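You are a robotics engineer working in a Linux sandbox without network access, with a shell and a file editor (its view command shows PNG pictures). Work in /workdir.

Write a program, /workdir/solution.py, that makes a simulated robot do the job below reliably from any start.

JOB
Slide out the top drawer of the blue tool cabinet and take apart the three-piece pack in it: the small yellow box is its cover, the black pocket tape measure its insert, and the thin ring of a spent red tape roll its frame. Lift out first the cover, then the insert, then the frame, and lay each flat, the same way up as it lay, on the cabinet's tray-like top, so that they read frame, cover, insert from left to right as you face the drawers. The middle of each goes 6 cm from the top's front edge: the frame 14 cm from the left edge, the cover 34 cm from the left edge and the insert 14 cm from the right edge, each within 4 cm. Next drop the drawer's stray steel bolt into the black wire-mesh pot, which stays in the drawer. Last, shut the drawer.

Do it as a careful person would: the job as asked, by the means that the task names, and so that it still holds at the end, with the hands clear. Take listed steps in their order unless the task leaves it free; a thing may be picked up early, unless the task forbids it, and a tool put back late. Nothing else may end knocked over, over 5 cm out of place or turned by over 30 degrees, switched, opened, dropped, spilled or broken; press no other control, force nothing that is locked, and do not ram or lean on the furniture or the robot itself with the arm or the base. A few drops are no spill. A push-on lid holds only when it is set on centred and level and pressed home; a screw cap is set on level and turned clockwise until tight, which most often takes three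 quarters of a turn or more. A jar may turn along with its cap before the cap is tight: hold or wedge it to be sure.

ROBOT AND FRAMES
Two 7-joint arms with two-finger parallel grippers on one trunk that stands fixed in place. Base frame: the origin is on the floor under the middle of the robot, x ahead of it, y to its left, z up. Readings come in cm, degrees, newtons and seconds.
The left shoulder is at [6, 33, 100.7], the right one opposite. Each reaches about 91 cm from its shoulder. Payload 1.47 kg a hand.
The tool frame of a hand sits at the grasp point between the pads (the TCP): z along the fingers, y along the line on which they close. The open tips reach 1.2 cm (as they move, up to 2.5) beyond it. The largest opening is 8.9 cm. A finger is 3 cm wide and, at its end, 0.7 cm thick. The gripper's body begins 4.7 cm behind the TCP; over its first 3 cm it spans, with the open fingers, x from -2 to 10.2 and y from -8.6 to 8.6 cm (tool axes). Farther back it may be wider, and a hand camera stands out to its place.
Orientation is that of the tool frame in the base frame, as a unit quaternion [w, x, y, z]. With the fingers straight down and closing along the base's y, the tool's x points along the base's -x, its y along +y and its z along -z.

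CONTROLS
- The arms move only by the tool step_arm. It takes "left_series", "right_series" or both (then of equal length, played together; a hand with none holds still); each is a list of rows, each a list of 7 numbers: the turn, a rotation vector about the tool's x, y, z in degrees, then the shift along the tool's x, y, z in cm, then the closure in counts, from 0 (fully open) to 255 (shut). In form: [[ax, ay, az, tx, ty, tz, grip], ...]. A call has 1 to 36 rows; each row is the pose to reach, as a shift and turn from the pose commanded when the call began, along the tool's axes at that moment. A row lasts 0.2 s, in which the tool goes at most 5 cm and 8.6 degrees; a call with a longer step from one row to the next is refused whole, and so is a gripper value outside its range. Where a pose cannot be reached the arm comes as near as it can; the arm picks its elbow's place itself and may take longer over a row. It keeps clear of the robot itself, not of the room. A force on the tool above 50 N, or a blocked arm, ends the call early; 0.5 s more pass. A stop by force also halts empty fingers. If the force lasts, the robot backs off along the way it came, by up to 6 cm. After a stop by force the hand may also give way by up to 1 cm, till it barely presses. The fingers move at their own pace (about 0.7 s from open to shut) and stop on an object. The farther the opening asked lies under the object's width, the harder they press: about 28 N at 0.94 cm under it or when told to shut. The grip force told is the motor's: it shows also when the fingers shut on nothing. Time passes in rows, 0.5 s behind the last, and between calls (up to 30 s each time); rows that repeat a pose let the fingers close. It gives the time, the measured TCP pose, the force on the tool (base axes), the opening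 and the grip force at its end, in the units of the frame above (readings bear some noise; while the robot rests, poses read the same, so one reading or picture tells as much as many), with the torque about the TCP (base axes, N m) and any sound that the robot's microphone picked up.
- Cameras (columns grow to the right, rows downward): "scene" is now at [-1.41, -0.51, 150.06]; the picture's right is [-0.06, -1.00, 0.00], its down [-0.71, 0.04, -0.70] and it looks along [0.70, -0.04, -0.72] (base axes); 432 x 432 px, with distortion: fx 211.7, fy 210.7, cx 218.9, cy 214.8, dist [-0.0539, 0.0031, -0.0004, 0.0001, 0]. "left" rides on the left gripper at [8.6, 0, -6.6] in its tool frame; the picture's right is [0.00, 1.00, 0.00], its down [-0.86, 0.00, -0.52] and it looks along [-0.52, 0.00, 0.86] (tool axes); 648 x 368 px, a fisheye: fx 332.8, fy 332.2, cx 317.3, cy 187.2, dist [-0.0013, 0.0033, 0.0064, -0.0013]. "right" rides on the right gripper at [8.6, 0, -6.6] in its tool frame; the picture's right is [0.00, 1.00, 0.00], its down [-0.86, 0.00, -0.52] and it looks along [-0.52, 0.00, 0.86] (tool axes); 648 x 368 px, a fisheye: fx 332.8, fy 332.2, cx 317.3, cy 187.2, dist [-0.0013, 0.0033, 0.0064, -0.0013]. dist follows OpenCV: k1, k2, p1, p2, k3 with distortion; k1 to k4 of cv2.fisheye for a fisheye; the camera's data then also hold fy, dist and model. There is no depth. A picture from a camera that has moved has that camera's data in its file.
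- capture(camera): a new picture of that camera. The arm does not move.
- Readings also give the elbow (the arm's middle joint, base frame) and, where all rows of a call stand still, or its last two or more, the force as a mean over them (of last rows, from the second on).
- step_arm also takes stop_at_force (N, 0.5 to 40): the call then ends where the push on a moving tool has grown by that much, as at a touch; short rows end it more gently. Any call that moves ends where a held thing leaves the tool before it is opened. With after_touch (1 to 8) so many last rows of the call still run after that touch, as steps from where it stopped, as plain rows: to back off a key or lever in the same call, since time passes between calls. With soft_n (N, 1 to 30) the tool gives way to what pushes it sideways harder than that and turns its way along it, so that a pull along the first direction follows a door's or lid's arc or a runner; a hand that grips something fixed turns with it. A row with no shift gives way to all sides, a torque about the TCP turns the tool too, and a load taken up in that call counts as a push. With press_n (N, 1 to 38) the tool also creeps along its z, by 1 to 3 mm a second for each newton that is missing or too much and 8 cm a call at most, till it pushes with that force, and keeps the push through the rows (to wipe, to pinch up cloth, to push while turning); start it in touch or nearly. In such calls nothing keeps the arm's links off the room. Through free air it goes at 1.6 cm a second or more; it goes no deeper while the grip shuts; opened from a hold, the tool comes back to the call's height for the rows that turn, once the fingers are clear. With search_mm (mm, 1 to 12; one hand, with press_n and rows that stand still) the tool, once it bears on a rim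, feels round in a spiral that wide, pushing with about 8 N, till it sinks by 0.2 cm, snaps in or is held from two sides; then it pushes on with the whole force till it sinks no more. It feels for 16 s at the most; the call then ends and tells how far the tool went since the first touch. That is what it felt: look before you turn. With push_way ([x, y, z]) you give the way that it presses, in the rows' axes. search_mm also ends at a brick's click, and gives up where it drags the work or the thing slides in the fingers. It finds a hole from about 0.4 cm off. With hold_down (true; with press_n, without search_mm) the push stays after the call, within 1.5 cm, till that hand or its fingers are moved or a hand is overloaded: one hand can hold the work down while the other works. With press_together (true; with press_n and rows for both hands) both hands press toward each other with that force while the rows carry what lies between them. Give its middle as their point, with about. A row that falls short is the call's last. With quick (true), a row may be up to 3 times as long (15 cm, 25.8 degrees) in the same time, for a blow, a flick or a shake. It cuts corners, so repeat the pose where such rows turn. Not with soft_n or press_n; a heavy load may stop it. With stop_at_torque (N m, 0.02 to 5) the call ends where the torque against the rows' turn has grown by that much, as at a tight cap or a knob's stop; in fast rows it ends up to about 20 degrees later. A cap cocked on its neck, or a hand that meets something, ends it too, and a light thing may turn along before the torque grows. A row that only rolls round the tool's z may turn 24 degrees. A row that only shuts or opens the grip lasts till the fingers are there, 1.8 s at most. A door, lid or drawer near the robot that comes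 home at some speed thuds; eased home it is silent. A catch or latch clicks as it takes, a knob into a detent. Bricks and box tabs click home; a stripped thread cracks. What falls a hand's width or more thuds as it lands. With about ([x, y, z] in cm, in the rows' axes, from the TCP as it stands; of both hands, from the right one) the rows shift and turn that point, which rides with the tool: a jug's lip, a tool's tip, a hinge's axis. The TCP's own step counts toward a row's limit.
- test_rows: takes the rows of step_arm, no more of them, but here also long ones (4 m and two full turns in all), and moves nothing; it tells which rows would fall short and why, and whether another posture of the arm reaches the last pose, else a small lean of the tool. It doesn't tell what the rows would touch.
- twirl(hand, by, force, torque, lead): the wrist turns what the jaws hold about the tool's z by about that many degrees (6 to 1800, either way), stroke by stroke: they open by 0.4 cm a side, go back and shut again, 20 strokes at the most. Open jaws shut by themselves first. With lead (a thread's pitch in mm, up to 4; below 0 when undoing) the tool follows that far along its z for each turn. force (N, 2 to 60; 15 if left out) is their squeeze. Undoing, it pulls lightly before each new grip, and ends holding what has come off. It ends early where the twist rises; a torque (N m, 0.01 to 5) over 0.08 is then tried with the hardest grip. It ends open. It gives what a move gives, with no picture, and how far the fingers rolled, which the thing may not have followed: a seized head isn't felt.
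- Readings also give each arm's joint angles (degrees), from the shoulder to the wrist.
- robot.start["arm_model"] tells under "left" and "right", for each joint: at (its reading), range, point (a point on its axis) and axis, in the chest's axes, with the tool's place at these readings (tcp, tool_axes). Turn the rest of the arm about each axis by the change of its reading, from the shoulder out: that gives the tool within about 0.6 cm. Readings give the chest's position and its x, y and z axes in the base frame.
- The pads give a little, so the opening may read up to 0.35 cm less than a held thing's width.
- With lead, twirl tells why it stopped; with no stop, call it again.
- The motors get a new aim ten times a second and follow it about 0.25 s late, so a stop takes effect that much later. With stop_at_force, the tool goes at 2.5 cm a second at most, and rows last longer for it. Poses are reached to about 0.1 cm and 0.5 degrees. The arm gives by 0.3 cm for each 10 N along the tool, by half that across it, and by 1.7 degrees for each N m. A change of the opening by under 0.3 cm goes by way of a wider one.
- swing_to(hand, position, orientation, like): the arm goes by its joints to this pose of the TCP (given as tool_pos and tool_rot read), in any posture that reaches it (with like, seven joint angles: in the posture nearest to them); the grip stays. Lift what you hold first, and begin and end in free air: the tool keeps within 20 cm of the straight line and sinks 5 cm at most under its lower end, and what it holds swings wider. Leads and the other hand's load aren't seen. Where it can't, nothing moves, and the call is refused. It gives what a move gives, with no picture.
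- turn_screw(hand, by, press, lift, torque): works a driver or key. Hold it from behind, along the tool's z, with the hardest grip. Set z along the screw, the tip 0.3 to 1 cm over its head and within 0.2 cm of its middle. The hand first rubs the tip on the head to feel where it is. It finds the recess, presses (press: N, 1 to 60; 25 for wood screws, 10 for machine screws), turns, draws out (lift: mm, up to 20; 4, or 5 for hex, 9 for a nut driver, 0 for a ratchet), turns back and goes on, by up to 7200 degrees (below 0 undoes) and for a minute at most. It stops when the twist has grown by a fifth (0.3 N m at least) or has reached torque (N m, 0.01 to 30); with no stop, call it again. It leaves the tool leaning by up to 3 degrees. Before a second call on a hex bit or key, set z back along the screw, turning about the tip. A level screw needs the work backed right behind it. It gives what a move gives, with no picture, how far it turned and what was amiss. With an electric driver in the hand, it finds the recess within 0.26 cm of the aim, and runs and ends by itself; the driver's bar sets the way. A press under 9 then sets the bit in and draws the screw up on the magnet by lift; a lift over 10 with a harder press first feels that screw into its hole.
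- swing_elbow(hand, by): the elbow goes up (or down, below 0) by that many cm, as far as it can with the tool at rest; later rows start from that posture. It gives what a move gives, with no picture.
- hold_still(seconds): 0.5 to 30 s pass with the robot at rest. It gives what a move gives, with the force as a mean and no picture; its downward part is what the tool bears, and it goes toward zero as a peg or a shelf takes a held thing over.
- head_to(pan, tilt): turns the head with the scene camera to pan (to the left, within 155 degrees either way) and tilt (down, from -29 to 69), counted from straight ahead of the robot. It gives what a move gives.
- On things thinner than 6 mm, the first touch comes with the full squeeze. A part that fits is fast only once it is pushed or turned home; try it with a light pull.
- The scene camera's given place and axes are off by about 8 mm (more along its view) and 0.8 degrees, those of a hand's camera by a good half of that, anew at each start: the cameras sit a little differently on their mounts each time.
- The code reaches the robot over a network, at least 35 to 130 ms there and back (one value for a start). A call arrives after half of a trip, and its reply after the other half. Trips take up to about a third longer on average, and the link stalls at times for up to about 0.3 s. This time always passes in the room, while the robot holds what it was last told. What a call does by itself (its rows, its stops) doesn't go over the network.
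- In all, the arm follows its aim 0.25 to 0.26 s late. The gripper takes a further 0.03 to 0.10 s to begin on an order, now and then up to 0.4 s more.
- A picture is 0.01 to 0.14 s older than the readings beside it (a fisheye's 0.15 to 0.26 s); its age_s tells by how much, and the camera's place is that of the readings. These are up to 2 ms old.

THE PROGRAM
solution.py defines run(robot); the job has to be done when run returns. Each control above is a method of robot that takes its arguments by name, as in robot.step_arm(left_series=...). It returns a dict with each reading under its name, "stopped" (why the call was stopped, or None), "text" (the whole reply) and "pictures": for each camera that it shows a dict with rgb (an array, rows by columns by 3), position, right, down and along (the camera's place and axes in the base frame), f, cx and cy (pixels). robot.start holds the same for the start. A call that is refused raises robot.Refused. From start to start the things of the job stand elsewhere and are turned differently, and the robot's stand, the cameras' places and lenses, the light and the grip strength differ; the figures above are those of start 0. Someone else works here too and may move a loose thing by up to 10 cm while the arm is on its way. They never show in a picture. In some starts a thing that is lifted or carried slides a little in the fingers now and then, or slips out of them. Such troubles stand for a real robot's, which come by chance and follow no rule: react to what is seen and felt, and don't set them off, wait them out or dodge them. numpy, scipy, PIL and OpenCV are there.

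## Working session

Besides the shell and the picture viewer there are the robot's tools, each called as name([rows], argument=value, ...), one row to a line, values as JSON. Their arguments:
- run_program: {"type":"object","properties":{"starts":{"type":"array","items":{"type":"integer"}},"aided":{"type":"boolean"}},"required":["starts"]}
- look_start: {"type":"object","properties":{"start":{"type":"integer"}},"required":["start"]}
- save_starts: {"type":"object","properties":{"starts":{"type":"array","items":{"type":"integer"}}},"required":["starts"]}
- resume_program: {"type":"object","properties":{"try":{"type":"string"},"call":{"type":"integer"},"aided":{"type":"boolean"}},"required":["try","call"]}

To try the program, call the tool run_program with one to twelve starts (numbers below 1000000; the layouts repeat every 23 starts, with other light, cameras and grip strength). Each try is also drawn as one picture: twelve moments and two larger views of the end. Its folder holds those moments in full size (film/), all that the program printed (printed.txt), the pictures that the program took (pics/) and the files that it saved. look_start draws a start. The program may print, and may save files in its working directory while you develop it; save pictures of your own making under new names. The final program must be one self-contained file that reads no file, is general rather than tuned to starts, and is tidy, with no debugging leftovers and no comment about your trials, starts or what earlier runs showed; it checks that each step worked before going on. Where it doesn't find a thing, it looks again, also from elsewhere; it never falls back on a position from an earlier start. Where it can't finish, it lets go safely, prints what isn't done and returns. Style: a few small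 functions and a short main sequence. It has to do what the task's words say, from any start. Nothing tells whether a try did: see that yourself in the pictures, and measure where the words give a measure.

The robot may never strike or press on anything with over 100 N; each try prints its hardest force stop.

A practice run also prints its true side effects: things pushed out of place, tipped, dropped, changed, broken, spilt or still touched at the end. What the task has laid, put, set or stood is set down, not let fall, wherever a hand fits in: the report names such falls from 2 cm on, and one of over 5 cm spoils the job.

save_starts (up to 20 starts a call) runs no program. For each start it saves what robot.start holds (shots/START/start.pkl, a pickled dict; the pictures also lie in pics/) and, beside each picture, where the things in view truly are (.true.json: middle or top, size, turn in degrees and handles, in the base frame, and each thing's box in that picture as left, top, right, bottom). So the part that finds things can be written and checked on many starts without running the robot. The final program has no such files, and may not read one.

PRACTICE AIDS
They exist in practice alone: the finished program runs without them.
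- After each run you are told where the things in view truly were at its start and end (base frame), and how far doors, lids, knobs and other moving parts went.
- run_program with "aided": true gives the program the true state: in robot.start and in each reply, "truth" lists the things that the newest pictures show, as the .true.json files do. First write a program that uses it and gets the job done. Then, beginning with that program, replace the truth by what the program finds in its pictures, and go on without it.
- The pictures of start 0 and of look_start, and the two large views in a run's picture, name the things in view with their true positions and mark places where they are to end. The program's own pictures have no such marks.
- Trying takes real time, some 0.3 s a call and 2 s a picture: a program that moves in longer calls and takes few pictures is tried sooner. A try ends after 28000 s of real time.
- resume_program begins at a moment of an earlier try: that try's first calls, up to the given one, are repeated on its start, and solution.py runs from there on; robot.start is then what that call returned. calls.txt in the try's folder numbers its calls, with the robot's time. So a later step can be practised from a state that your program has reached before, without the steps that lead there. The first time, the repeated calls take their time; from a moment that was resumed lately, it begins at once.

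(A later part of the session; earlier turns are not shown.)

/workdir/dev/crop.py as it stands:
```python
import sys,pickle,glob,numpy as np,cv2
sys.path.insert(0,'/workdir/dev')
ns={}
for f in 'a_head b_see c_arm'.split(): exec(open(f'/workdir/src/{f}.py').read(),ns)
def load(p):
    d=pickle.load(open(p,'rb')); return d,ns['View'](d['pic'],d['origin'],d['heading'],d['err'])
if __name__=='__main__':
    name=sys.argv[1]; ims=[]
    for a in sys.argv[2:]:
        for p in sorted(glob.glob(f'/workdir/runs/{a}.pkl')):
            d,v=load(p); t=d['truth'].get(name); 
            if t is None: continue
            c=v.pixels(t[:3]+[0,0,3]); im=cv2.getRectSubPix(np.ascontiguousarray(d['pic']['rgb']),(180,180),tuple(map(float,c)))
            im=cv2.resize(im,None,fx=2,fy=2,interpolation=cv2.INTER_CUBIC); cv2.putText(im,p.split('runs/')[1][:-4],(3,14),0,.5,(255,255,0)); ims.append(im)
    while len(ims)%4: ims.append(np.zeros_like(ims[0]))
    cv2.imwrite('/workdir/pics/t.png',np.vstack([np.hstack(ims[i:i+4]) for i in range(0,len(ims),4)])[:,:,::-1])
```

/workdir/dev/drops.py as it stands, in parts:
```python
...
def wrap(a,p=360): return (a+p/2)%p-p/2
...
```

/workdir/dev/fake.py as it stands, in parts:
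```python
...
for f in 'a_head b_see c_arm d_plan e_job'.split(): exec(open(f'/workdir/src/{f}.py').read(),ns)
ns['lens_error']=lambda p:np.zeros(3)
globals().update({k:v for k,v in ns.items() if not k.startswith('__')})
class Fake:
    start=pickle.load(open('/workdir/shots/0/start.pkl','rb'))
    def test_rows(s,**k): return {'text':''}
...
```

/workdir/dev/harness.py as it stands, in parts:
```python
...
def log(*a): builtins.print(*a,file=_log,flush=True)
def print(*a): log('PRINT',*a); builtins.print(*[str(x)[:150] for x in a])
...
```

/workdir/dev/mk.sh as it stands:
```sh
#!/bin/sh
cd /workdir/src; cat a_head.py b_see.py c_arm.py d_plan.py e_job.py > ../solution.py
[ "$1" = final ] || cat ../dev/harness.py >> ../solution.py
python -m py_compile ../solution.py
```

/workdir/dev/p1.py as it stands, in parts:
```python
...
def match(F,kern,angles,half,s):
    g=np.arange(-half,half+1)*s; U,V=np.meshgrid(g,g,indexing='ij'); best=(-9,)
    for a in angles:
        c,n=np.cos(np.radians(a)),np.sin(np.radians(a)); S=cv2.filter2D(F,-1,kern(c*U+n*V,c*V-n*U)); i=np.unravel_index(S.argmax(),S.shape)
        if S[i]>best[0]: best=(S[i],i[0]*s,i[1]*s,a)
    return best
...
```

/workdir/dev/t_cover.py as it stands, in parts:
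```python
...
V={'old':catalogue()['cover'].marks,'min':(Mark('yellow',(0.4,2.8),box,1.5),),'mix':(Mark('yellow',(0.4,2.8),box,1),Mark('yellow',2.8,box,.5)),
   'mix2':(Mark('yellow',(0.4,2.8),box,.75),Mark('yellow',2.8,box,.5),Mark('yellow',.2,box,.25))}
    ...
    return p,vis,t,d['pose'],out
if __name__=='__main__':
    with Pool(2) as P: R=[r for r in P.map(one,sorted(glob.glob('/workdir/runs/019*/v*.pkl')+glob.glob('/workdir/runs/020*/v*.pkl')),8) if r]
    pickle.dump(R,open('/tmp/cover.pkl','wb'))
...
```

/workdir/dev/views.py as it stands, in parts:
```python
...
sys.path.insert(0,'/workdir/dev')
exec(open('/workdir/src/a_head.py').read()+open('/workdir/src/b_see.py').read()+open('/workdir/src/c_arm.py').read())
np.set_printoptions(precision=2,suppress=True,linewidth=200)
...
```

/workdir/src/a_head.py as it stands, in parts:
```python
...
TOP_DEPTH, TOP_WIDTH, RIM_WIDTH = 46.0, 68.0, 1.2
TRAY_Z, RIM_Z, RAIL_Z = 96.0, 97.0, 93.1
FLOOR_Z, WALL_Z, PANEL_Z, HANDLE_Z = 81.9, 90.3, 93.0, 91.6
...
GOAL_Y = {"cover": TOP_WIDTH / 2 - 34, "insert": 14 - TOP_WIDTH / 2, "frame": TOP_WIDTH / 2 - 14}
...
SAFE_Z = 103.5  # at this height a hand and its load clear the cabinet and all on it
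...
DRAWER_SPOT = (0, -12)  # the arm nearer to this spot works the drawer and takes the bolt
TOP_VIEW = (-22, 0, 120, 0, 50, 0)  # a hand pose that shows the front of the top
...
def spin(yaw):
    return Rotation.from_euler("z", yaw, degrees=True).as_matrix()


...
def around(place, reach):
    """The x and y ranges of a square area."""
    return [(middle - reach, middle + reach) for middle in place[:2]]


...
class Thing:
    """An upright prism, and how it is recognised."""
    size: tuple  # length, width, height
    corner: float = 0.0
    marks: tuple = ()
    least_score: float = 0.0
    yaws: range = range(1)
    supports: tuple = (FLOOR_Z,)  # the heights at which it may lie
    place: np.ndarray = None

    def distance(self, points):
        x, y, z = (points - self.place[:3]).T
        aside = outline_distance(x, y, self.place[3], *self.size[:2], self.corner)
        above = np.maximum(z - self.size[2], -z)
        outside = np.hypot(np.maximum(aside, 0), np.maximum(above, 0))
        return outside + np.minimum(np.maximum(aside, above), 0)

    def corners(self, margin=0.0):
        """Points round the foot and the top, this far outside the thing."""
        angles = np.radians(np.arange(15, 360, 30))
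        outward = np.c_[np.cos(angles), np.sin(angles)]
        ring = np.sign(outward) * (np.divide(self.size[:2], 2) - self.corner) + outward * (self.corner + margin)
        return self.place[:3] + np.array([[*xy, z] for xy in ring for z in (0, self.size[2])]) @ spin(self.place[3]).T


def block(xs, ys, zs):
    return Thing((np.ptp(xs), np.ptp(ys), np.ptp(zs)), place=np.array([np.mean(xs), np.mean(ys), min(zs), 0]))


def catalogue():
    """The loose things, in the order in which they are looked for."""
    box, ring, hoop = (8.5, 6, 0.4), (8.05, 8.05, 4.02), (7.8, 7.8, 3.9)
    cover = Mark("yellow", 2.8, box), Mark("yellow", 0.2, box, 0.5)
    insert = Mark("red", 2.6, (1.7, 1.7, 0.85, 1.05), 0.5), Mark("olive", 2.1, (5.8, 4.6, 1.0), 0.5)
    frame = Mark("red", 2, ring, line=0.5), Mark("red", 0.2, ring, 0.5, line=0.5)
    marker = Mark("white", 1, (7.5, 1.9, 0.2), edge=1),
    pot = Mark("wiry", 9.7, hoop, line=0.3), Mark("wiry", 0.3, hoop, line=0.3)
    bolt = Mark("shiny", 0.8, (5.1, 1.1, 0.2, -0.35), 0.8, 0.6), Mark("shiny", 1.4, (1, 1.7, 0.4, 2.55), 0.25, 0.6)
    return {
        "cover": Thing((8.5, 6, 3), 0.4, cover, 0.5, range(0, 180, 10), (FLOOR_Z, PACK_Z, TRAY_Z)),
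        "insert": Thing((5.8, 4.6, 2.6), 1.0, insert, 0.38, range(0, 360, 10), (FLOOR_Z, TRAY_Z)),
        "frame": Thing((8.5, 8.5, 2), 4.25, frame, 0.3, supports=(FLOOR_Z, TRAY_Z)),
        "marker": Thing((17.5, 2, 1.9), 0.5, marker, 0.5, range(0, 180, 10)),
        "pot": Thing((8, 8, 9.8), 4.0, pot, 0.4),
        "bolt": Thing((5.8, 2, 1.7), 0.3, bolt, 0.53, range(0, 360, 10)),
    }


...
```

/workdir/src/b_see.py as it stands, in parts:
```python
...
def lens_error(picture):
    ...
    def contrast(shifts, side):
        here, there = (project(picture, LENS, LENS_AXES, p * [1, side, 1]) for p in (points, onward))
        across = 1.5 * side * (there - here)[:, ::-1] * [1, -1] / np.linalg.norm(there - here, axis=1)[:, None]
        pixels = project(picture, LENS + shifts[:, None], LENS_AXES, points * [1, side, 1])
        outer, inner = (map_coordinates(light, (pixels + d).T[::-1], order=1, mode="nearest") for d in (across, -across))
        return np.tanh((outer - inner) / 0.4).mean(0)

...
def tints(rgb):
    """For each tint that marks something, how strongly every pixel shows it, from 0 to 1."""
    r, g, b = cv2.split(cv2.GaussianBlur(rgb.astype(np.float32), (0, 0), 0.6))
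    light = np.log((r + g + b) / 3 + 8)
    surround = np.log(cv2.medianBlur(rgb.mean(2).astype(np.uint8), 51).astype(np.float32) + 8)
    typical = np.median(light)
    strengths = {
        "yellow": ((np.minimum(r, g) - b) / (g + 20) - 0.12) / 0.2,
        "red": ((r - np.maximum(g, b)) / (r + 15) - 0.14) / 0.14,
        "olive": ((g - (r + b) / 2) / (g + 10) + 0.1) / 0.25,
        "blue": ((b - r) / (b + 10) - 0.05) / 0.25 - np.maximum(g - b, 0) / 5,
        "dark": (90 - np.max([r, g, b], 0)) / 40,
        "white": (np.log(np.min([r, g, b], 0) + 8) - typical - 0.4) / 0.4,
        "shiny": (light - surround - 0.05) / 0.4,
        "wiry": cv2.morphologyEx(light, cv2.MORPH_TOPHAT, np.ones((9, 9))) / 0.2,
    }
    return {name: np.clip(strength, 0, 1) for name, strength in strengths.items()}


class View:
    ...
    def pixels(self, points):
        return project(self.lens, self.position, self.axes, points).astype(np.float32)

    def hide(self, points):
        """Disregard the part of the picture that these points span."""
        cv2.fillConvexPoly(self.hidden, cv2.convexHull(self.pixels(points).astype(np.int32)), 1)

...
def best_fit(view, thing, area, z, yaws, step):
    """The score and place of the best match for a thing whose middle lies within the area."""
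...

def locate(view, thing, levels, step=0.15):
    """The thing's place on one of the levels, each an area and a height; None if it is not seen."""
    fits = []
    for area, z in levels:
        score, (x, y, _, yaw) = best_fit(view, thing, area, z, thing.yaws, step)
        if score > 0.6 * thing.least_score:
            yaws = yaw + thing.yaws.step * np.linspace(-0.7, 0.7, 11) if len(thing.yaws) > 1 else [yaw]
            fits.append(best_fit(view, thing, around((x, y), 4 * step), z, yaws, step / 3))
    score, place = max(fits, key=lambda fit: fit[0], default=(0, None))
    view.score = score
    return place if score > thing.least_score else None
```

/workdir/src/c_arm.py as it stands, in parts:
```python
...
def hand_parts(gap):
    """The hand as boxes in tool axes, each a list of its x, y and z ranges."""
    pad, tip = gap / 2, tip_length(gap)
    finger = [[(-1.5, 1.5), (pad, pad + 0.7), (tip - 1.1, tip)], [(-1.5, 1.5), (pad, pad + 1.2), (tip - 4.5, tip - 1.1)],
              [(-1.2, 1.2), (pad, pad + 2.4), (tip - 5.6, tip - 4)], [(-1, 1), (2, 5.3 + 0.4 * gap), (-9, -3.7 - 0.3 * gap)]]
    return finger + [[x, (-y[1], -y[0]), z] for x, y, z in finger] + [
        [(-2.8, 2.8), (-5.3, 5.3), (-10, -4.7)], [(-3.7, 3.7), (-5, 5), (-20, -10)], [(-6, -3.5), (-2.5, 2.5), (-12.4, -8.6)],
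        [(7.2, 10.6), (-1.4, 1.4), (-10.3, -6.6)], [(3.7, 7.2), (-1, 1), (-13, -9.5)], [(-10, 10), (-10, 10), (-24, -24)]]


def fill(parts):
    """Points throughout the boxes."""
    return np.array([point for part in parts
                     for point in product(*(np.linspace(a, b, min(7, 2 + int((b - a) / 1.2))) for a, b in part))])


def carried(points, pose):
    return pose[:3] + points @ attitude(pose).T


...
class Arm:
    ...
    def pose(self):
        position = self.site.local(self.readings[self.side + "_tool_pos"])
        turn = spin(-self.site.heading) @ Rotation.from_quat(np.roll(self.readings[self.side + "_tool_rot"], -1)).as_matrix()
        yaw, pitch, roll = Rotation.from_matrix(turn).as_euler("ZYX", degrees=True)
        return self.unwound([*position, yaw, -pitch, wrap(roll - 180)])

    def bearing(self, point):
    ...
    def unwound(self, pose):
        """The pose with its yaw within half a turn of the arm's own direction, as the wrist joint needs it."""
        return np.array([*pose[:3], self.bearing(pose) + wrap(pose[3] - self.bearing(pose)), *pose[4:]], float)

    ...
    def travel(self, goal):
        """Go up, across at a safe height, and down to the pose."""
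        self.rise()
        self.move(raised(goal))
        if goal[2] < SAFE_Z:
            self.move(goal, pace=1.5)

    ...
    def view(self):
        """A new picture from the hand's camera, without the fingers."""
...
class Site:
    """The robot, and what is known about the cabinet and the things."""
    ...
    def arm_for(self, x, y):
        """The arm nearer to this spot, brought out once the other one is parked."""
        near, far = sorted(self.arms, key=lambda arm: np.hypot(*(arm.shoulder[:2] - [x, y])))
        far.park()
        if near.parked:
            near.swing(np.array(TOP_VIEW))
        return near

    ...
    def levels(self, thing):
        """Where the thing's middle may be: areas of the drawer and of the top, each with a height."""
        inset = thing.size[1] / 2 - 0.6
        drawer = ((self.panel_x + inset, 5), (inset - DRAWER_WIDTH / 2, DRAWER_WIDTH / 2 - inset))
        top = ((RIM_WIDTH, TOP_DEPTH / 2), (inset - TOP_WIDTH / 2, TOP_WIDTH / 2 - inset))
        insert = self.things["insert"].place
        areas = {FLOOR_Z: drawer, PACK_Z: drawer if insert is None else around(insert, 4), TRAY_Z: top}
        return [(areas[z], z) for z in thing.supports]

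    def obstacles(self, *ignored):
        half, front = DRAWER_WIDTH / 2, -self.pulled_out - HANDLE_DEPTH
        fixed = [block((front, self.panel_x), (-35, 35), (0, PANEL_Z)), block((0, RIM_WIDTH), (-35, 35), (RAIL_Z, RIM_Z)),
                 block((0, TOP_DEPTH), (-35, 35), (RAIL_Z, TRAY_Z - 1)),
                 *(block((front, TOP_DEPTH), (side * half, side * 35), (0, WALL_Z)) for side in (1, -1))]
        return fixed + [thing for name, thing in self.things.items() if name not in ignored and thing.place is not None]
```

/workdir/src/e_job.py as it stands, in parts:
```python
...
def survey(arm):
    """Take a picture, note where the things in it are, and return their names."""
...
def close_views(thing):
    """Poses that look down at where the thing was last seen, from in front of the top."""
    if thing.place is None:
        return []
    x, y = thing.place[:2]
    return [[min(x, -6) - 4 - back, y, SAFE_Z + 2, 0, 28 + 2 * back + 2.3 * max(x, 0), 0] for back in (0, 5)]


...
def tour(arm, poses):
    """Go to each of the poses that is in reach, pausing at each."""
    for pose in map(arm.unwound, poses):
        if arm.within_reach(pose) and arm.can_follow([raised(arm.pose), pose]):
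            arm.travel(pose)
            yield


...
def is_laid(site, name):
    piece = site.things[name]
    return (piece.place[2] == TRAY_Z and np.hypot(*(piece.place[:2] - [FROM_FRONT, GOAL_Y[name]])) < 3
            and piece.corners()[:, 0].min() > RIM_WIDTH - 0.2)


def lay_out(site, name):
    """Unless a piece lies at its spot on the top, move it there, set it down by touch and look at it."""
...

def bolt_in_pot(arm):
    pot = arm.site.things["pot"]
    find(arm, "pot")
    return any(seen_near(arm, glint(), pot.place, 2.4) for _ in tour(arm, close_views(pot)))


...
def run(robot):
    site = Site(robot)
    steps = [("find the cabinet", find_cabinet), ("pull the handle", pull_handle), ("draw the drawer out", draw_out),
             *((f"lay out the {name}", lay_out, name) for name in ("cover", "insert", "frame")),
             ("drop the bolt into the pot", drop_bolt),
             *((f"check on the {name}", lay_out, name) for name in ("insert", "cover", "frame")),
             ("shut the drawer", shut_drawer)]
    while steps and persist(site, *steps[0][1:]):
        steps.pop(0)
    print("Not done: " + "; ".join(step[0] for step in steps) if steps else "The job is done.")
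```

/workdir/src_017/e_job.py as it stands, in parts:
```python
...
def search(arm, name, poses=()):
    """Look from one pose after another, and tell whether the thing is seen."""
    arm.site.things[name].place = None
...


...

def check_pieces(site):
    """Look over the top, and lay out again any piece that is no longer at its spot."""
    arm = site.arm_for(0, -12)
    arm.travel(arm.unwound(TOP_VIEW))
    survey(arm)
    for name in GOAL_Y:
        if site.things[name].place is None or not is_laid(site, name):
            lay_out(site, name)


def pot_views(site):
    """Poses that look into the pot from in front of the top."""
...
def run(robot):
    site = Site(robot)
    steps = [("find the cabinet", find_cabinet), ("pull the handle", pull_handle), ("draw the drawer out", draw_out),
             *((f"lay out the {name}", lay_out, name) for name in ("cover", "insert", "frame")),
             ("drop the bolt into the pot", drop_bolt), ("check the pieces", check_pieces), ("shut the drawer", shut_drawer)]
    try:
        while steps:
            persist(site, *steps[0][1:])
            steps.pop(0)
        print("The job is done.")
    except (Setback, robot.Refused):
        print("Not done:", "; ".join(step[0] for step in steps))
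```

```bash
cd /workdir/dev; cat > t_cover2.py <<'EOF'
from t_cover import *
ns['lens_error']=lambda p:np.zeros(3)
class Fake: start=pickle.load(open('/workdir/shots/0/start.pkl','rb'))
def one(p):
    d,v=load(p); t=d['truth'].get('cover')
    if d['D']<10: return
    s=Site(Fake()); s.pulled_out=d['D']; s.things['insert'].place=d['known']['insert']
    c=catalogue()['cover']; vis=0
    if t is not None:
        c.place=t[:4]; px=v.pixels(c.corners()); vis=((px>0)&(px<[648,368])).all(1).mean()
    for part in hand_parts(d['gap'])[:8]:
        v.hide(carried(np.array(list(product(*np.add(part, [-0.15, 0.15])))), d['pose']))
    pl=locate(v,replace(c,marks=V['min'],least_score=.5),s.levels(c))
    return p,vis,t,pl,v.score
if __name__=='__main__':
    with Pool(2) as P: R=[r for r in P.map(one,sorted(glob.glob('/workdir/runs/01[89]*/v*.pkl')+glob.glob('/workdir/runs/020*/v*.pkl')),8) if r]
    pickle.dump(R,open('/tmp/cover2.pkl','wb'))
    for th in (.5,.6,.7,.75,.8):
        bad=[r for r in R if r[4]>th and (r[2] is None or np.linalg.norm(r[3][:3]-r[2][:3])>1)]
        print(th,'bad',len(bad),'missed full',sum(r[1]==1 and r[4]<=th for r in R),'of',sum(r[1]==1 for r in R))
    for r in R:
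        if (r[4]>.7 and (r[2] is None or np.linalg.norm(r[3][:3]-r[2][:3])>1)) or (r[1]==1 and r[4]<.75): print(r[0][14:],round(r[1],2),r[2] is not None and r[2].round(1),r[3] is not None and r[3].round(1),round(r[4],2))
EOF
time OMP_NUM_THREADS=1 python t_cover2.py
```

```text
0.5 bad 23 missed full 0 of 211
0.6 bad 23 missed full 0 of 211
0.7 bad 19 missed full 1 of 211
0.75 bad 19 missed full 8 of 211
0.8 bad 12 missed full 11 of 211
018_start49/v18.pkl 0.75 [7.300e+00 1.000e-01 9.600e+01 1.794e+02 0.000e+00] [ 4.9  0.2 96.   0. ] 0.79
018_start57/v20.pkl 0.75 [ 7.200e+00 -1.000e-01  9.600e+01  1.793e+02  0.000e+00] [ 5.8 -0.  96.   0. ] 0.87
018_start60/v18.pkl 0.75 [ 6.900e+00 -1.000e-01  9.600e+01 -1.798e+02  0.000e+00] [ 4.6 -0.  96.   0. ] 0.83
018_start61/v20.pkl 0.75 [   6.9    0.    96.  -180.     0. ] [ 5.1 -0.  96.   0. ] 0.85
018_start62/v18.pkl 0.75 [  7.3   0.   96.  179.4   0. ] [ 5.   0.1 96.   0. ] 0.84
018_start67/v06.pkl 1.0 [  -0.4    1.6   81.9 -171.7    0. ] [-0.2  1.6 81.9  8.6] 0.74
018_start67/v07.pkl 1.0 [  -0.4    1.6   81.9 -171.7    0. ] [-0.2  1.6 81.9  8.6] 0.74
018_start67/v08.pkl 1.0 [  -0.4    1.6   81.9 -171.7    0. ] [-0.2  1.6 81.9  8.6] 0.75
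018_start67/v09.pkl 1.0 [  -0.4    1.6   81.9 -171.7    0. ] [-0.2  1.6 81.9  8.6] 0.75
018_start67/v10.pkl 1.0 [  -0.4    1.6   81.9 -171.7    0. ] [-0.2  1.6 81.9  8.6] 0.75
018_start67/v11.pkl 1.0 [  -0.4    1.6   81.9 -171.7    0. ] [-0.2  1.6 81.9  8.6] 0.74
019_start74/v23.pkl 0.75 [7.200e+00 1.000e-01 9.600e+01 1.796e+02 0.000e+00] [ 4.6  0.1 96.   0. ] 0.77
019_start75/v03.pkl 0.5 [ -23.6   -0.3   84.5 -179.8    0. ] [-22.1  -1.1  81.9  88.6] 0.8
019_start75/v04.pkl 0.5 [ 6.700e+00  1.000e-01  9.600e+01 -1.798e+02  0.000e+00] [ 9.7  0.1 96.   0. ] 0.79
019_start75/v21.pkl 0.75 [ 6.700e+00  1.000e-01  9.600e+01 -1.798e+02  0.000e+00] [ 4.2 -0.1 96.   0. ] 0.76
019_start82/v04.pkl 0.5 [ -6.4   0.   81.9 179.4   0. ] [-7.7 -1.2 81.9 88.6] 0.82
019_start82/v28.pkl 0.75 [ 7.200e+00  1.000e-01  9.600e+01 -1.796e+02  0.000e+00] [ 5.  0. 96.  0.] 0.84
019_start87/v21.pkl 0.75 [ 7.300e+00 -1.000e-01  9.600e+01  1.797e+02  0.000e+00] [ 5.2 -0.1 96.   0. ] 0.84
019_start88/v19.pkl 1.0 [  7.2   0.   96.  179.9   0. ] [ 6.8 -0.  96.  -1.4] 0.72
019_start90/v12.pkl 1.0 [7.100e+00 1.000e-01 9.600e+01 1.787e+02 0.000e+00] [ 7.  -0.2 96.   0. ] 0.63
020_start101/v18.pkl 0.75 [  7.2  -0.2  96.  179.9   0. ] [ 6.   0.9 96.  90. ] 0.82
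020_start106/v20.pkl 0.75 [  7.1  -0.   96.  179.6   0. ] [ 6.  0. 96.  0.] 0.95
020_start109/v30.pkl 0.75 [   6.9    0.    96.  -179.9    0. ] [ 4.6 -0.  96.   0. ] 0.77
020_start111/v30.pkl 0.75 [  7.3   0.   96.  179.7   0. ] [ 5. -0. 96.  0.] 0.81
020_start113/v03.pkl 0.5 [ -24.    -0.    84.5 -179.7    0. ] [-21.    0.1  84.5   0. ] 0.81
020_start114/v21.pkl 0.75 [  7.   -0.   96.  179.1   0. ] [ 4.7  0.2 96.   0. ] 0.8
020_start96/v24.pkl 0.75 [  7.2   0.   96.  179.7   0. ] [ 5.3 -0.1 96.   0. ] 0.85
real	2m8.474s
user	3m49.751s
sys	0m21.868s
```

```bash
cd /workdir; cat > dev/errs.py <<'EOF'
import re,glob,sys,numpy as np
num=r'-?\d+\.?\d*'
for f in sorted(glob.glob(f'/workdir/runs/{sys.argv[1]}_start*/log.txt')):
    pose=None
    for l in open(f):
        if ' move ' in l or ' swing ' in l: pose=re.search(r'\[([^]]*)\]',l)[1]
        if 'VIEW' in l: n=l.split()[2]
        m=re.match(r'\s+see (\w+) \[([^]]*)\] (\S+) err \[([^]]*)\]',l)
        if m and m[1] in sys.argv[2].split(','):
            e=[float(x) for x in m[4].split()]
            if np.hypot(*e[:2])>float(sys.argv[3]) and abs(e[2])<15: print(f.split('/')[-2],'v'+n,m[1],re.sub(' +',' ',m[2]),m[3],'err',np.round(e,1).tolist(),'pose',re.sub(' +',' ',pose))
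EOF
python dev/errs.py '0[12][890]' cover,frame,pot 0.8 | cut -c1-150; python dev/errs.py '020' insert 1.2 | cut -c1-150
```

```text
018_start49 v18 cover  5.7 0.2 96. -1.4 0.65 err [-1.6, 0.1, 0.0, -0.8] pose -10. -0.1 105.5 -0. 45. 0. 
018_start53 v23 cover  6.25 -0.3 96. 14.4  0.71 err [-1.4, -0.3, 0.0, -1.5] pose -10. 0. 105.5 0. 45.5 0. 
018_start54 v18 cover  6.4 0.35 96. 165.8  0.77 err [-1.4, 0.2, 0.0, 0.9] pose -10. 0.1 105.5 0. 46.2 0. 
018_start55 v30 cover  5.55 0.1 96. 0.  0.86 err [-1.6, 0.1, 0.0, 0.3] pose -10. 0. 105.5 0. 44.3 0. 
018_start57 v20 cover  5.8 -0. 96. 0.  0.86 err [-1.4, 0.1, 0.0, 0.7] pose -10. -0.1 105.5 0. 45. 0. 
018_start60 v18 cover  4.65 -0. 96. 0.  0.66 err [-2.3, 0.0, 0.0, -0.2] pose -10. 0.2 105.5 -0. 44.1 0. 
018_start60 v19 cover  5.75 -0. 96. 0.  0.59 err [-1.2, 0.0, 0.0, -0.2] pose  4.5 -0. 107. 0. 15. 0. 
018_start61 v20 cover  5.15 -0. 96. 0.  0.7 err [-1.7, -0.0, 0.0, 0.0] pose -10. 0.2 105.5 -0. 44.6 0. 
018_start62 v18 cover  5.1 0.1 96. 0.  0.7 err [-2.2, 0.1, 0.0, 0.6] pose -10. 0. 105.5 -0. 44.7 0. 
018_start67 v5 cover -1.8 1.5 84.5 8.6 0.77 err [-1.4, -0.1, 2.6, 0.3] pose -22.8 0. 112. -0. 28. 0. 
018_start68 v20 cover  6.4 -0.4 96. 15.8 0.68 err [-1.3, -0.4, 0.0, 0.6] pose -10. 0. 105.5 -0. 46.1 0. 
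019_start74 v23 cover  5.85 0.15 96. -1.4  0.64 err [-1.4, 0.1, 0.0, -1.0] pose -10. 0.2 105.5 0. 44.9 0. 
019_start75 v21 cover  5.55 -0.1 96. 0.  0.63 err [-1.2, -0.2, 0.0, -0.2] pose -10. 0.1 105.5 0. 44.2 0. 
019_start76 v21 cover  6. -0.4 96. 14.2 0.65 err [-1.6, -0.4, 0.0, -1.1] pose -10. -0.2 105.5 0. 45.2 0. 
019_start81 v18 cover  5.7 -0.1 96. 0.  0.63 err [-1.4, -0.1, 0.0, 0.2] pose -10. -0. 105.5 -0. 44.3 0. 
019_start82 v4 cover -7.4 -0.1 81.9 -1.4 0.73 err [-1.0, -0.1, 0.0, -0.8] pose -27. -0.5 105.5 0. 28. 0. 
019_start82 v28 cover  5.75 -0. 96. -1.4  0.68 err [-1.4, -0.1, 0.0, -1.8] pose -10. 0.4 105.5 0. 43.6 0. 
019_start84 v21 cover  5.65 0.05 96. -1.4  0.57 err [-1.6, 0.0, 0.0, -1.7] pose -10. 0.1 105.5 -0. 44.6 0. 
019_start87 v21 cover  5.85 -0.05 96. 0.  0.67 err [-1.4, 0.0, 0.0, 0.3] pose -10. 0.1 105.5 -0. 44.8 0. 
019_start88 v18 cover  5.85 -0.25 96. -1.4  0.55 err [-1.3, -0.3, 0.0, -1.3] pose -10. -0.2 105.5 -0. 44.9 0. 
019_start89 v20 cover  5.65 -0.05 96. 0.  0.68 err [-1.6, 0.0, 0.0, 0.3] pose -10. 0.4 105.5 -0. 44.4 0. 
019_start90 v26 cover  5.5 -0.1 96. -1.4 0.64 err [-1.6, -0.2, 0.0, -0.1] pose -10. -0. 105.5 -0. 44.1 0. 
019_start90 v26 frame  7. 19.55 96. 0.  0.34 err [-0.4, -0.7, 0.0, 0.0] pose -10. -0. 105.5 -0. 44.1 0. 
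019_start91 v21 cover  5.45 0.25 96. 0.  0.67 err [-1.6, 0.2, 0.0, -0.0] pose -10. 0.2 105.5 0. 44.2 0. 
020_start101 v18 cover  5.75 -0.3 96. 0.  0.66 err [-1.5, -0.1, 0.0, 0.1] pose -10. -0.2 105.5 -0. 44.8 0. 
020_start104 v18 cover  5.55 -0.05 96. 0.  0.68 err [-1.6, -0.1, 0.0, -0.3] pose -10. 0. 105.5 -0. 44.6 0. 
020_start105 v22 cover  6.25 -0.35 96. 14.4  0.72 err [-1.2, -0.4, 0.0, -0.8] pose -10. -0. 105.5 -0. 45.7 0. 
020_start106 v20 cover  5.95 0.05 96. 0.  0.86 err [-1.2, 0.1, 0.0, 0.4] pose -10. -0.1 105.5 0. 43.6 0. 
020_start109 v30 cover  4.65 -0. 96. 0.  0.63 err [-2.2, -0.0, 0.0, -0.1] pose -10. 0.5 105.5 0. 44. 0. 
020_start111 v30 cover  4.95 -0. 96. 0.  0.67 err [-2.4, -0.0, 0.0, 0.3] pose -10. 0. 105.5 -0. 44.9 0. 
020_start113 v24 cover  6.2 -0.25 96. 14.4  0.71 err [-1.2, -0.3, 0.0, -0.9] pose -10. 0.2 105.5 -0. 45.7 0. 
020_start114 v21 cover  5.65 0.2 96. -1.4  0.66 err [-1.3, 0.2, 0.0, -0.5] pose -10. -0. 105.5 -0. 43.8 0. 
020_start81 v27 cover  6.4 -0.7 96. 75.8 0.59 err [-1.2, -0.6, 0.0, -89.0] pose -10. -19. 105.5 0. 37.9 0. 
020_start81 v28 cover  6.4 0.05 96. 164.2  0.58 err [-1.2, 0.2, 0.0, -0.6] pose -10. -0.7 105.5 0. 42.7 0. 
020_start86 v20 cover  5.8 -0.7 96. 71.4 0.51 err [-2.0, -0.7, 0.0, 86.4] pose -10. -19.8 105.5 0. 37. 0. 
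020_start86 v21 cover  6.25 0.2 96. 165.8  0.6 err [-1.5, 0.2, 0.0, 0.8] pose -10. -0.7 105.5 0. 41.3 0. 
020_start94 v18 cover  5.9 0.15 96. 0.  0.87 err [-1.2, 0.2, 0.0, 0.1] pose -10. 0.1 105.5 -0. 44.6 0. 
020_start96 v24 cover  5.35 -0.05 96. 0.  0.7 err [-1.8, -0.1, 0.0, 0.3] pose -10. 0. 105.5 -0. 44.4 0. 
020_start104 v17 insert  4.25 -20.3 96. 3.  0.48 err [-1.5, -0.2, 0.0, 1.7] pose -10. -19.5 105.5 0. 39.6 0. 
020_start111 v17 insert  5. -19.2 96. 291.4 0.45 err [-1.0, 0.8, 0.0, -68.3] pose -10. 1.5 105.5 0. 28. 0. 
020_start111 v29 insert  4.45 -20.05 96. 1.4  0.52 err [-1.6, -0.1, 0.0, 1.7] pose -10. -19.2 105.5 -0. 39.5 0. 
020_start81 v11 insert  5.1 -18.8 96. 267.  0.47 err [-0.6, 1.1, 0.0, 87.2] pose -10. -3.5 105.5 -0. 28. 0. 
020_start81 v14 insert  5.15 -18.8 96. 265.6  0.46 err [-0.6, 1.1, 0.0, 85.8] pose -10. -3.6 105.5 -0. 28. 0. 
020_start81 v18 insert  4.25 -19.15 96. 320.  0.46 err [-1.4, 0.8, 0.0, -39.8] pose -10. -4. 105.5 -0. 28. 0. 
020_start81 v21 insert  5.1 -18.75 96. 267.  0.46 err [-0.6, 1.2, 0.0, 87.2] pose -10. -4. 105.5 -0. 28. 0. 
020_start81 v24 insert  4.3 -19. 96. 313.  0.46 err [-1.4, 0.9, 0.0, -46.8] pose -10. -3.8 105.5 -0. 28. 0. 
020_start81 v25 insert  4.3 -19. 96. 312.8 0.46 err [-1.4, 0.9, 0.0, -47.0] pose -10. -4. 105.5 -0. 28. 0. 
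020_start81 v27 insert  4.1 -19.7 96. -1.4 0.52 err [-1.6, 0.2, 0.0, -1.2] pose -10. -19. 105.5 0. 37.9 0. 
020_start86 v11 insert  3.9 -19.75 96. 344.4  0.48 err [-1.9, 0.2, 0.0, -15.6] pose -10. -8.6 105.5 0. 28. 0. 
020_start86 v14 insert  3.95 -19.75 96. 344.4  0.48 err [-1.8, 0.2, 0.0, -15.6] pose -10. -8.7 105.5 -0. 28. 0. 
020_start86 v17 insert  3.9 -19.75 96. 342.8  0.48 err [-1.9, 0.2, 0.0, -17.2] pose -10. -8.7 105.5 -0. 28. 0. 
020_start86 v18 insert  3.9 -19.8 96. 347.2 0.48 err [-1.9, 0.2, 0.0, -12.8] pose -10. -8.7 105.5 -0. 28. 0. 
020_start94 v11 insert  4.6 -19.2 96. 294.4 0.46 err [-1.2, 0.8, 0.0, -66.5] pose -10. -1.2 105.5 0. 28. 0. 
020_start94 v14 insert  4.65 -19.2 96. 291.4  0.47 err [-1.2, 0.8, 0.0, -69.5] pose -10. -1.1 105.5 0. 28. 0. 
020_start94 v15 insert  4.65 -19.2 96. 290.  0.46 err [-1.2, 0.8, 0.0, -70.9] pose -10. -1.2 105.5 0. 28. 0. 
020_start94 v17 insert  4.1 -20. 96. 0.  0.5 err [-1.8, -0.0, 0.0, -0.9] pose -10. -19.2 105.5 0. 38.7 0. 
```

```bash
cd /workdir; python - <<'EOF'
p='src/b_see.py'; s=open(p).read()
s=s.replace('''    view.score = score
    return place if score > thing.least_score else None
''','''    view.score = score
    return place if score > thing.least_score else None


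def head_yaw(view, place):
    """The way to the bolt's head: the end at which its look changes more along its length."""
    patch = np.array(list(product(np.arange(1.5, 2.7, 0.1), np.arange(-1.1, 1.2, 0.1), [0.9]))).reshape(12, -1, 3)
    light = np.log(cv2.GaussianBlur(view.lens["rgb"].mean(2).astype(np.float32), (0, 0), 0.8) + 8)

    def change(yaw):
        strip = cv2.remap(light, view.pixels(place[:3] + patch @ spin(yaw).T), None, cv2.INTER_LINEAR)
        return np.abs(np.diff(strip, axis=0)).clip(0, 0.08).mean()

    return max(place[3], place[3] + 180, key=change)
''')
open(p,'w').write(s)
EOF
cd dev; cat > t_head4.py <<'EOF'
from crop import *
globals().update({k:v for k,v in ns.items() if not k.startswith('__')})
R=pickle.load(open('/tmp/head.pkl','rb')); bad=0
for r in R:
    d,v=load(r['p']); y=head_yaw(v,r['pl'])
    if abs(wrap(y-r['t'][3]-180))>60: bad+=1; print(r['p'],r['hover'],r['ok'])
print(bad,len(R))
EOF
python t_head4.py
```

```text
Traceback (most recent call last):
  File "/workdir/dev/t_head4.py", line 5, in <module>
    d,v=load(r['p']); y=head_yaw(v,r['pl'])
                        ~~~~~~~~^^^^^^^^^^^
  File "<string>", line 123, in head_yaw
ValueError: cannot reshape array of size 897 into shape (12,newaxis,3)
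```

```bash
cd /workdir; python - <<'EOF'
p='src/b_see.py'; s=open(p).read()
old=s[s.index('def head_yaw'):]
new='''def head_yaw(view, place):
    """The way to the bolt's head: the end at which its brightness changes more along its length."""
    patch = np.array([[[x, y, 0.9] for y in np.linspace(-1.1, 1.1, 23)] for x in np.linspace(1.5, 2.6, 12)])

    def change(yaw):
        strip = cv2.remap(view.tints["light"], view.pixels(place[:3] + patch @ spin(yaw).T), None, cv2.INTER_LINEAR)
        return np.abs(np.diff(strip, axis=0)).clip(0, 0.015).mean()

    return max(place[3], place[3] + 180, key=change)


'''
s=s.replace(old,new).replace('''        "dark": (90''','''        "light": light / 6,
        "dark": (90''')
open(p,'w').write(s)
EOF
cd dev; python t_head4.py
```

```text
/workdir/runs/017_start42/v11.pkl True True
/workdir/runs/018_start49/v09.pkl True True
/workdir/runs/018_start49/v13.pkl True True
/workdir/runs/019_start84/v16.pkl True True
4 186
```

```bash
cd /workdir/dev; cat > t_head5.py <<'EOF'
from crop import *
globals().update({k:v for k,v in ns.items() if not k.startswith('__')})
R=pickle.load(open('/tmp/head.pkl','rb'))
Vs=[load(r['p'])[1] for r in R]
for a0,a1,n in ((1.5,2.6,12),(1.5,2.6,7),(1.2,3,10),(1.5,3.0,9),(1.2,3.6,13)):
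  for clip in (.015,.03,1):
    patch = np.array([[[x, y, 0.9] for y in np.linspace(-1.1, 1.1, 12)] for x in np.linspace(a0,a1,n)])
    rat=[]
    for r,v in zip(R,Vs):
        def change(yaw):
            strip = cv2.remap(v.tints["light"], v.pixels(r['pl'][:3] + patch @ spin(yaw).T), None, cv2.INTER_LINEAR,borderMode=cv2.BORDER_REPLICATE)
            return np.abs(np.diff(strip, axis=0)).clip(0, clip).mean()+1e-9
        rat.append(change(r['pl'][3]+180)/change(r['pl'][3]))
    rat=np.array(rat); ok=np.array([r['ok'] for r in R])
    print(a0,a1,n,clip,'right: top',np.sort(rat[ok])[-4:].round(2),'wrong: low',np.sort(rat[~ok])[:4].round(2))
EOF
python t_head5.py
```

```text
1.5 2.6 12 0.015 right: top [0.93 1.   1.   1.04] wrong: low [1.12 1.39 1.4  1.44]
1.5 2.6 12 0.03 right: top [0.84 0.84 0.86 1.01] wrong: low [1.38 1.67 1.7  1.71]
1.5 2.6 12 1 right: top [0.79 0.79 1.01 1.09] wrong: low [1.74 1.81 1.82 1.83]
1.5 2.6 7 0.015 right: top [0.99 1.   1.   1.13] wrong: low [1.03 1.09 1.24 1.36]
1.5 2.6 7 0.03 right: top [0.85 0.9  0.91 0.92] wrong: low [1.26 1.54 1.54 1.59]
1.5 2.6 7 1 right: top [0.77 0.78 0.78 1.1 ] wrong: low [1.79 1.82 1.9  2.09]
1.2 3 10 0.015 right: top [1.04 1.04 1.09 1.09] wrong: low [0.83 1.21 1.26 1.26]
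1.2 3 10 0.03 right: top [0.93 0.95 0.95 1.05] wrong: low [1.2  1.46 1.52 1.56]
1.2 3 10 1 right: top [1.03 1.04 1.05 1.15] wrong: low [1.91 2.08 2.27 2.29]
1.5 3.0 9 0.015 right: top [1.   1.03 1.03 1.06] wrong: low [0.86 1.09 1.27 1.33]
1.5 3.0 9 0.03 right: top [0.91 0.92 0.95 1.05] wrong: low [1.26 1.32 1.6  1.64]
1.5 3.0 9 1 right: top [1.04 1.06 1.06 1.2 ] wrong: low [2.01 2.19 2.3  2.33]
1.2 3.6 13 0.015 right: top [0.96 0.97 0.97 1.  ] wrong: low [0.63 1.17 1.19 1.22]
1.2 3.6 13 0.03 right: top [0.89 0.89 0.89 0.89] wrong: low [0.8 1.3 1.3 1.4]
1.2 3.6 13 1 right: top [0.92 0.94 0.98 1.14] wrong: low [1.38 1.42 1.49 1.56]
```

```bash
cd /workdir; python - <<'EOF'
p='src/b_see.py'; s=open(p).read()
s=s[:s.index('def head_yaw')]
old=s[s.index('def locate'):]
new='''def is_reversed(view, place):
    """Whether a bolt's head, where the brightness changes most along its length, is at its other end."""
    patch = np.array([[[x, y, 0.9] for y in np.linspace(-1.1, 1.1, 12)] for x in np.linspace(1.5, 2.6, 7)])
    ends = (view.pixels(place[:3] + patch @ spin(place[3] + turn).T) for turn in (0, 180))
    strips = (cv2.remap(view.tints["light"], end, None, cv2.INTER_LINEAR, None, cv2.BORDER_REPLICATE) for end in ends)
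    this_end, other_end = (np.abs(np.diff(strip, axis=0)).mean() for strip in strips)
    return other_end > 1.4 * this_end


def locate(view, thing, levels, step=0.15):
    """The thing's place on one of the levels, each an area and a height; None if it is not seen."""
    fits = []
    for area, z in levels:
        score, (x, y, _, yaw) = best_fit(view, thing, area, z, thing.yaws, step)
        if score > 0.6 * thing.least_score:
            yaws = yaw + thing.yaws.step * np.linspace(-0.7, 0.7, 11) if len(thing.yaws) > 1 else [yaw]
            fits.append(best_fit(view, thing, around((x, y), 4 * step), z, yaws, step / 3))
    score, place = max(fits, key=lambda fit: fit[0], default=(0, None))
    view.score = score
    if score < thing.least_score:
        return None
    if thing.headed and is_reversed(view, place):
        place[3] += 180
    return place


'''
s=s.replace(old,new)
s=s.replace('''        outer, inner = (map_coordinates(light, (pixels + d).T[::-1], order=1, mode="nearest") for d in (across, -across))
''','''        outer, inner = (map_coordinates(light, (pixels + step).T[::-1], order=1, mode="nearest")
                        for step in (across, -across))
''')
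open(p,'w').write(s)

p='src/a_head.py'; s=open(p).read()
s=s.replace('''    place: np.ndarray = None
''','''    headed: bool = False  # whether its yaw points to a head
    place: np.ndarray = None
''').replace("bolt, 0.53, range(0, 360, 10)),","bolt, 0.53, range(0, 360, 10), headed=True),")
open(p,'w').write(s)

p='src/c_arm.py'; s=open(p).read()
old=s[s.index('    finger = [[(-1.5'):s.index('def fill')]
new='''    finger = [[(-1.5, 1.5), (pad, pad + 0.7), (tip - 1.1, tip)],
              [(-1.5, 1.5), (pad, pad + 1.2), (tip - 4.5, tip - 1.1)],
              [(-1.2, 1.2), (pad, pad + 2.4), (tip - 5.6, tip - 4)],
              [(-1, 1), (2, 5.3 + 0.4 * gap), (-9, -3.7 - 0.3 * gap)]]
    body = [[(-2.8, 2.8), (-5.3, 5.3), (-10, -4.7)], [(-3.7, 3.7), (-5, 5), (-20, -10)],
            [(-6, -3.5), (-2.5, 2.5), (-12.4, -8.6)], [(-10, 10), (-10, 10), (-24, -24)]]
    camera = [[(7.2, 10.6), (-1.4, 1.4), (-10.3, -6.6)], [(3.7, 7.2), (-1, 1), (-13, -9.5)]]
    return finger + [[x, (-y[1], -y[0]), z] for x, y, z in finger] + body + camera


'''
s=s.replace(old,new)
s=s.replace('''        turn = spin(-self.site.heading) @ Rotation.from_quat(np.roll(self.readings[self.side + "_tool_rot"], -1)).as_matrix()
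        yaw, pitch, roll = Rotation.from_matrix(turn).as_euler("ZYX", degrees=True)
        return self.unwound([*position, yaw, -pitch, wrap(roll - 180)])
''','''        turn = Rotation.from_quat(np.roll(self.readings[self.side + "_tool_rot"], -1))
        yaw, pitch, roll = turn.as_euler("ZYX", degrees=True)
        return self.unwound([*position, yaw - self.site.heading, -pitch, wrap(roll - 180)])
''')
s=s.replace('''        fixed = [block((front, self.panel_x), (-35, 35), (0, PANEL_Z)), block((0, RIM_WIDTH), (-35, 35), (RAIL_Z, RIM_Z)),
''','''        fixed = [block((front, self.panel_x), (-35, 35), (0, PANEL_Z)),
                 block((0, RIM_WIDTH), (-35, 35), (RAIL_Z, RIM_Z)),
''')
s=s.replace("drawer = ((self.panel_x + inset, 5), (","drawer = ((min(self.panel_x + inset, 5), 5), (")
open(p,'w').write(s)

p='src/e_job.py'; s=open(p).read()
s=s.replace('''    x, y = thing.place[:2]
    return [[min(x, -6)''','''    x, y, z = thing.place[:3]
    if z == TRAY_Z:
        return [[min(x - 16, -8), y, SAFE_Z + 6, 0, 45, 0]]
    return [[min(x, -6)''')
s=s.replace('''def bolt_in_pot(arm):''','''def check_pieces(site):
    """Look over the top, and see to any piece that does not seem to lie at its spot."""
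    arm = site.arm_for(*DRAWER_SPOT)
    arm.travel(np.array(TOP_VIEW))
    seen = survey(arm)
    for name in GOAL_Y:
        if not (name in seen and is_laid(site, name)):
            lay_out(site, name)


def bolt_in_pot(arm):''')
s=s.replace('''             ("drop the bolt into the pot", drop_bolt),
             *((f"check on the {name}", lay_out, name) for name in ("insert", "cover", "frame")),
             ("shut the drawer", shut_drawer)]''','''             ("drop the bolt into the pot", drop_bolt), ("check the pieces", check_pieces),
             ("shut the drawer", shut_drawer), ("check the pieces once more", check_pieces)]''')
open(p,'w').write(s)
EOF
dev/mk.sh; awk 'length>120{print FILENAME": "FNR": "length}' src/*.py; cd dev; python fake.py | cut -c1-150
```

```text
52 D37.5 cost 70 firm True room 0.50 open 8.8 [-21.6  -0.3  87.6  -0.   50.    0. ] -> [ 8.7  0.  99.1  0.  50.   0. ] 2.4s
52 D37.9 cost 70 firm True room 0.90 open 8.8 [-21.6  -0.3  87.6  -0.   50.    0. ] -> [ 8.7  0.  99.1  0.  50.   0. ] 2.5s
52 D38.5 cost 70 firm True room 1.50 open 8.8 [-21.6  -0.3  87.6  -0.   50.    0. ] -> [ 8.7  0.  99.1  0.  50.   0. ] 2.0s
52 ins cost 25 firm True room 2.11 open 5.2 [-23.5  -0.3  85.9  -0.   25.    0. ] -> [  5.7 -20.  100.    0.   25.    0. ] 0.1s
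52 fra cost 25 firm True room 1.56 open 3.5 [-23.6   3.8  85.3   0.   25.    0. ] -> [ 6.6 24.1 99.4 -0.  25.   0. ] 2.1s
52 bolt cost 88 firm False room 1.78 open 6.5 [ -2.5 -18.3  84.9 145.  -40.    0. ] slide (5, array([-11.9, -17.2])) 0.7s
56 cost 198 firm False room 1.60 open 8.8 [ -3.5 -12.9  85.9 155.  -30.    0. ] slide (5, array([-12.5, -10.1])) 0.2s
67 cost 234 firm False room 1.14 open 8.8 [-0.9  1.8 85.1  8.  60.  -8. ] slide (5, array([-7.9,  6.6])) 1.6s
53 cost 107 firm False room 1.09 open 8.0 [-31.  -21.5  84.5  22.  -20.    0. ] slide (5, array([-23.9, -19. ])) 4.2s
55 cost 116 firm False room 3.61 open 8.0 [ -2.6  12.1  84.5 173.  -50.    0. ] slide (5, array([-7.9, 12.5])) 1.7s
38 cost 97 firm False room 0.58 open 8.0 [-32.9 -19.5  84.4  -2.  -10.    0. ] slide (6, array([-23.9,  -5.7])) 6.8s
```

```bash
cd /workdir; python - <<'EOF'
p='src/e_job.py'; s=open(p).read()
s=s.replace('''    arm.travel(np.array(TOP_VIEW))
    seen = survey(arm)
''','''    seen = [name for _ in tour(arm, [TOP_VIEW]) for name in survey(arm)]
''')
open(p,'w').write(s)
EOF
dev/mk.sh
```

```text
(no output)
```

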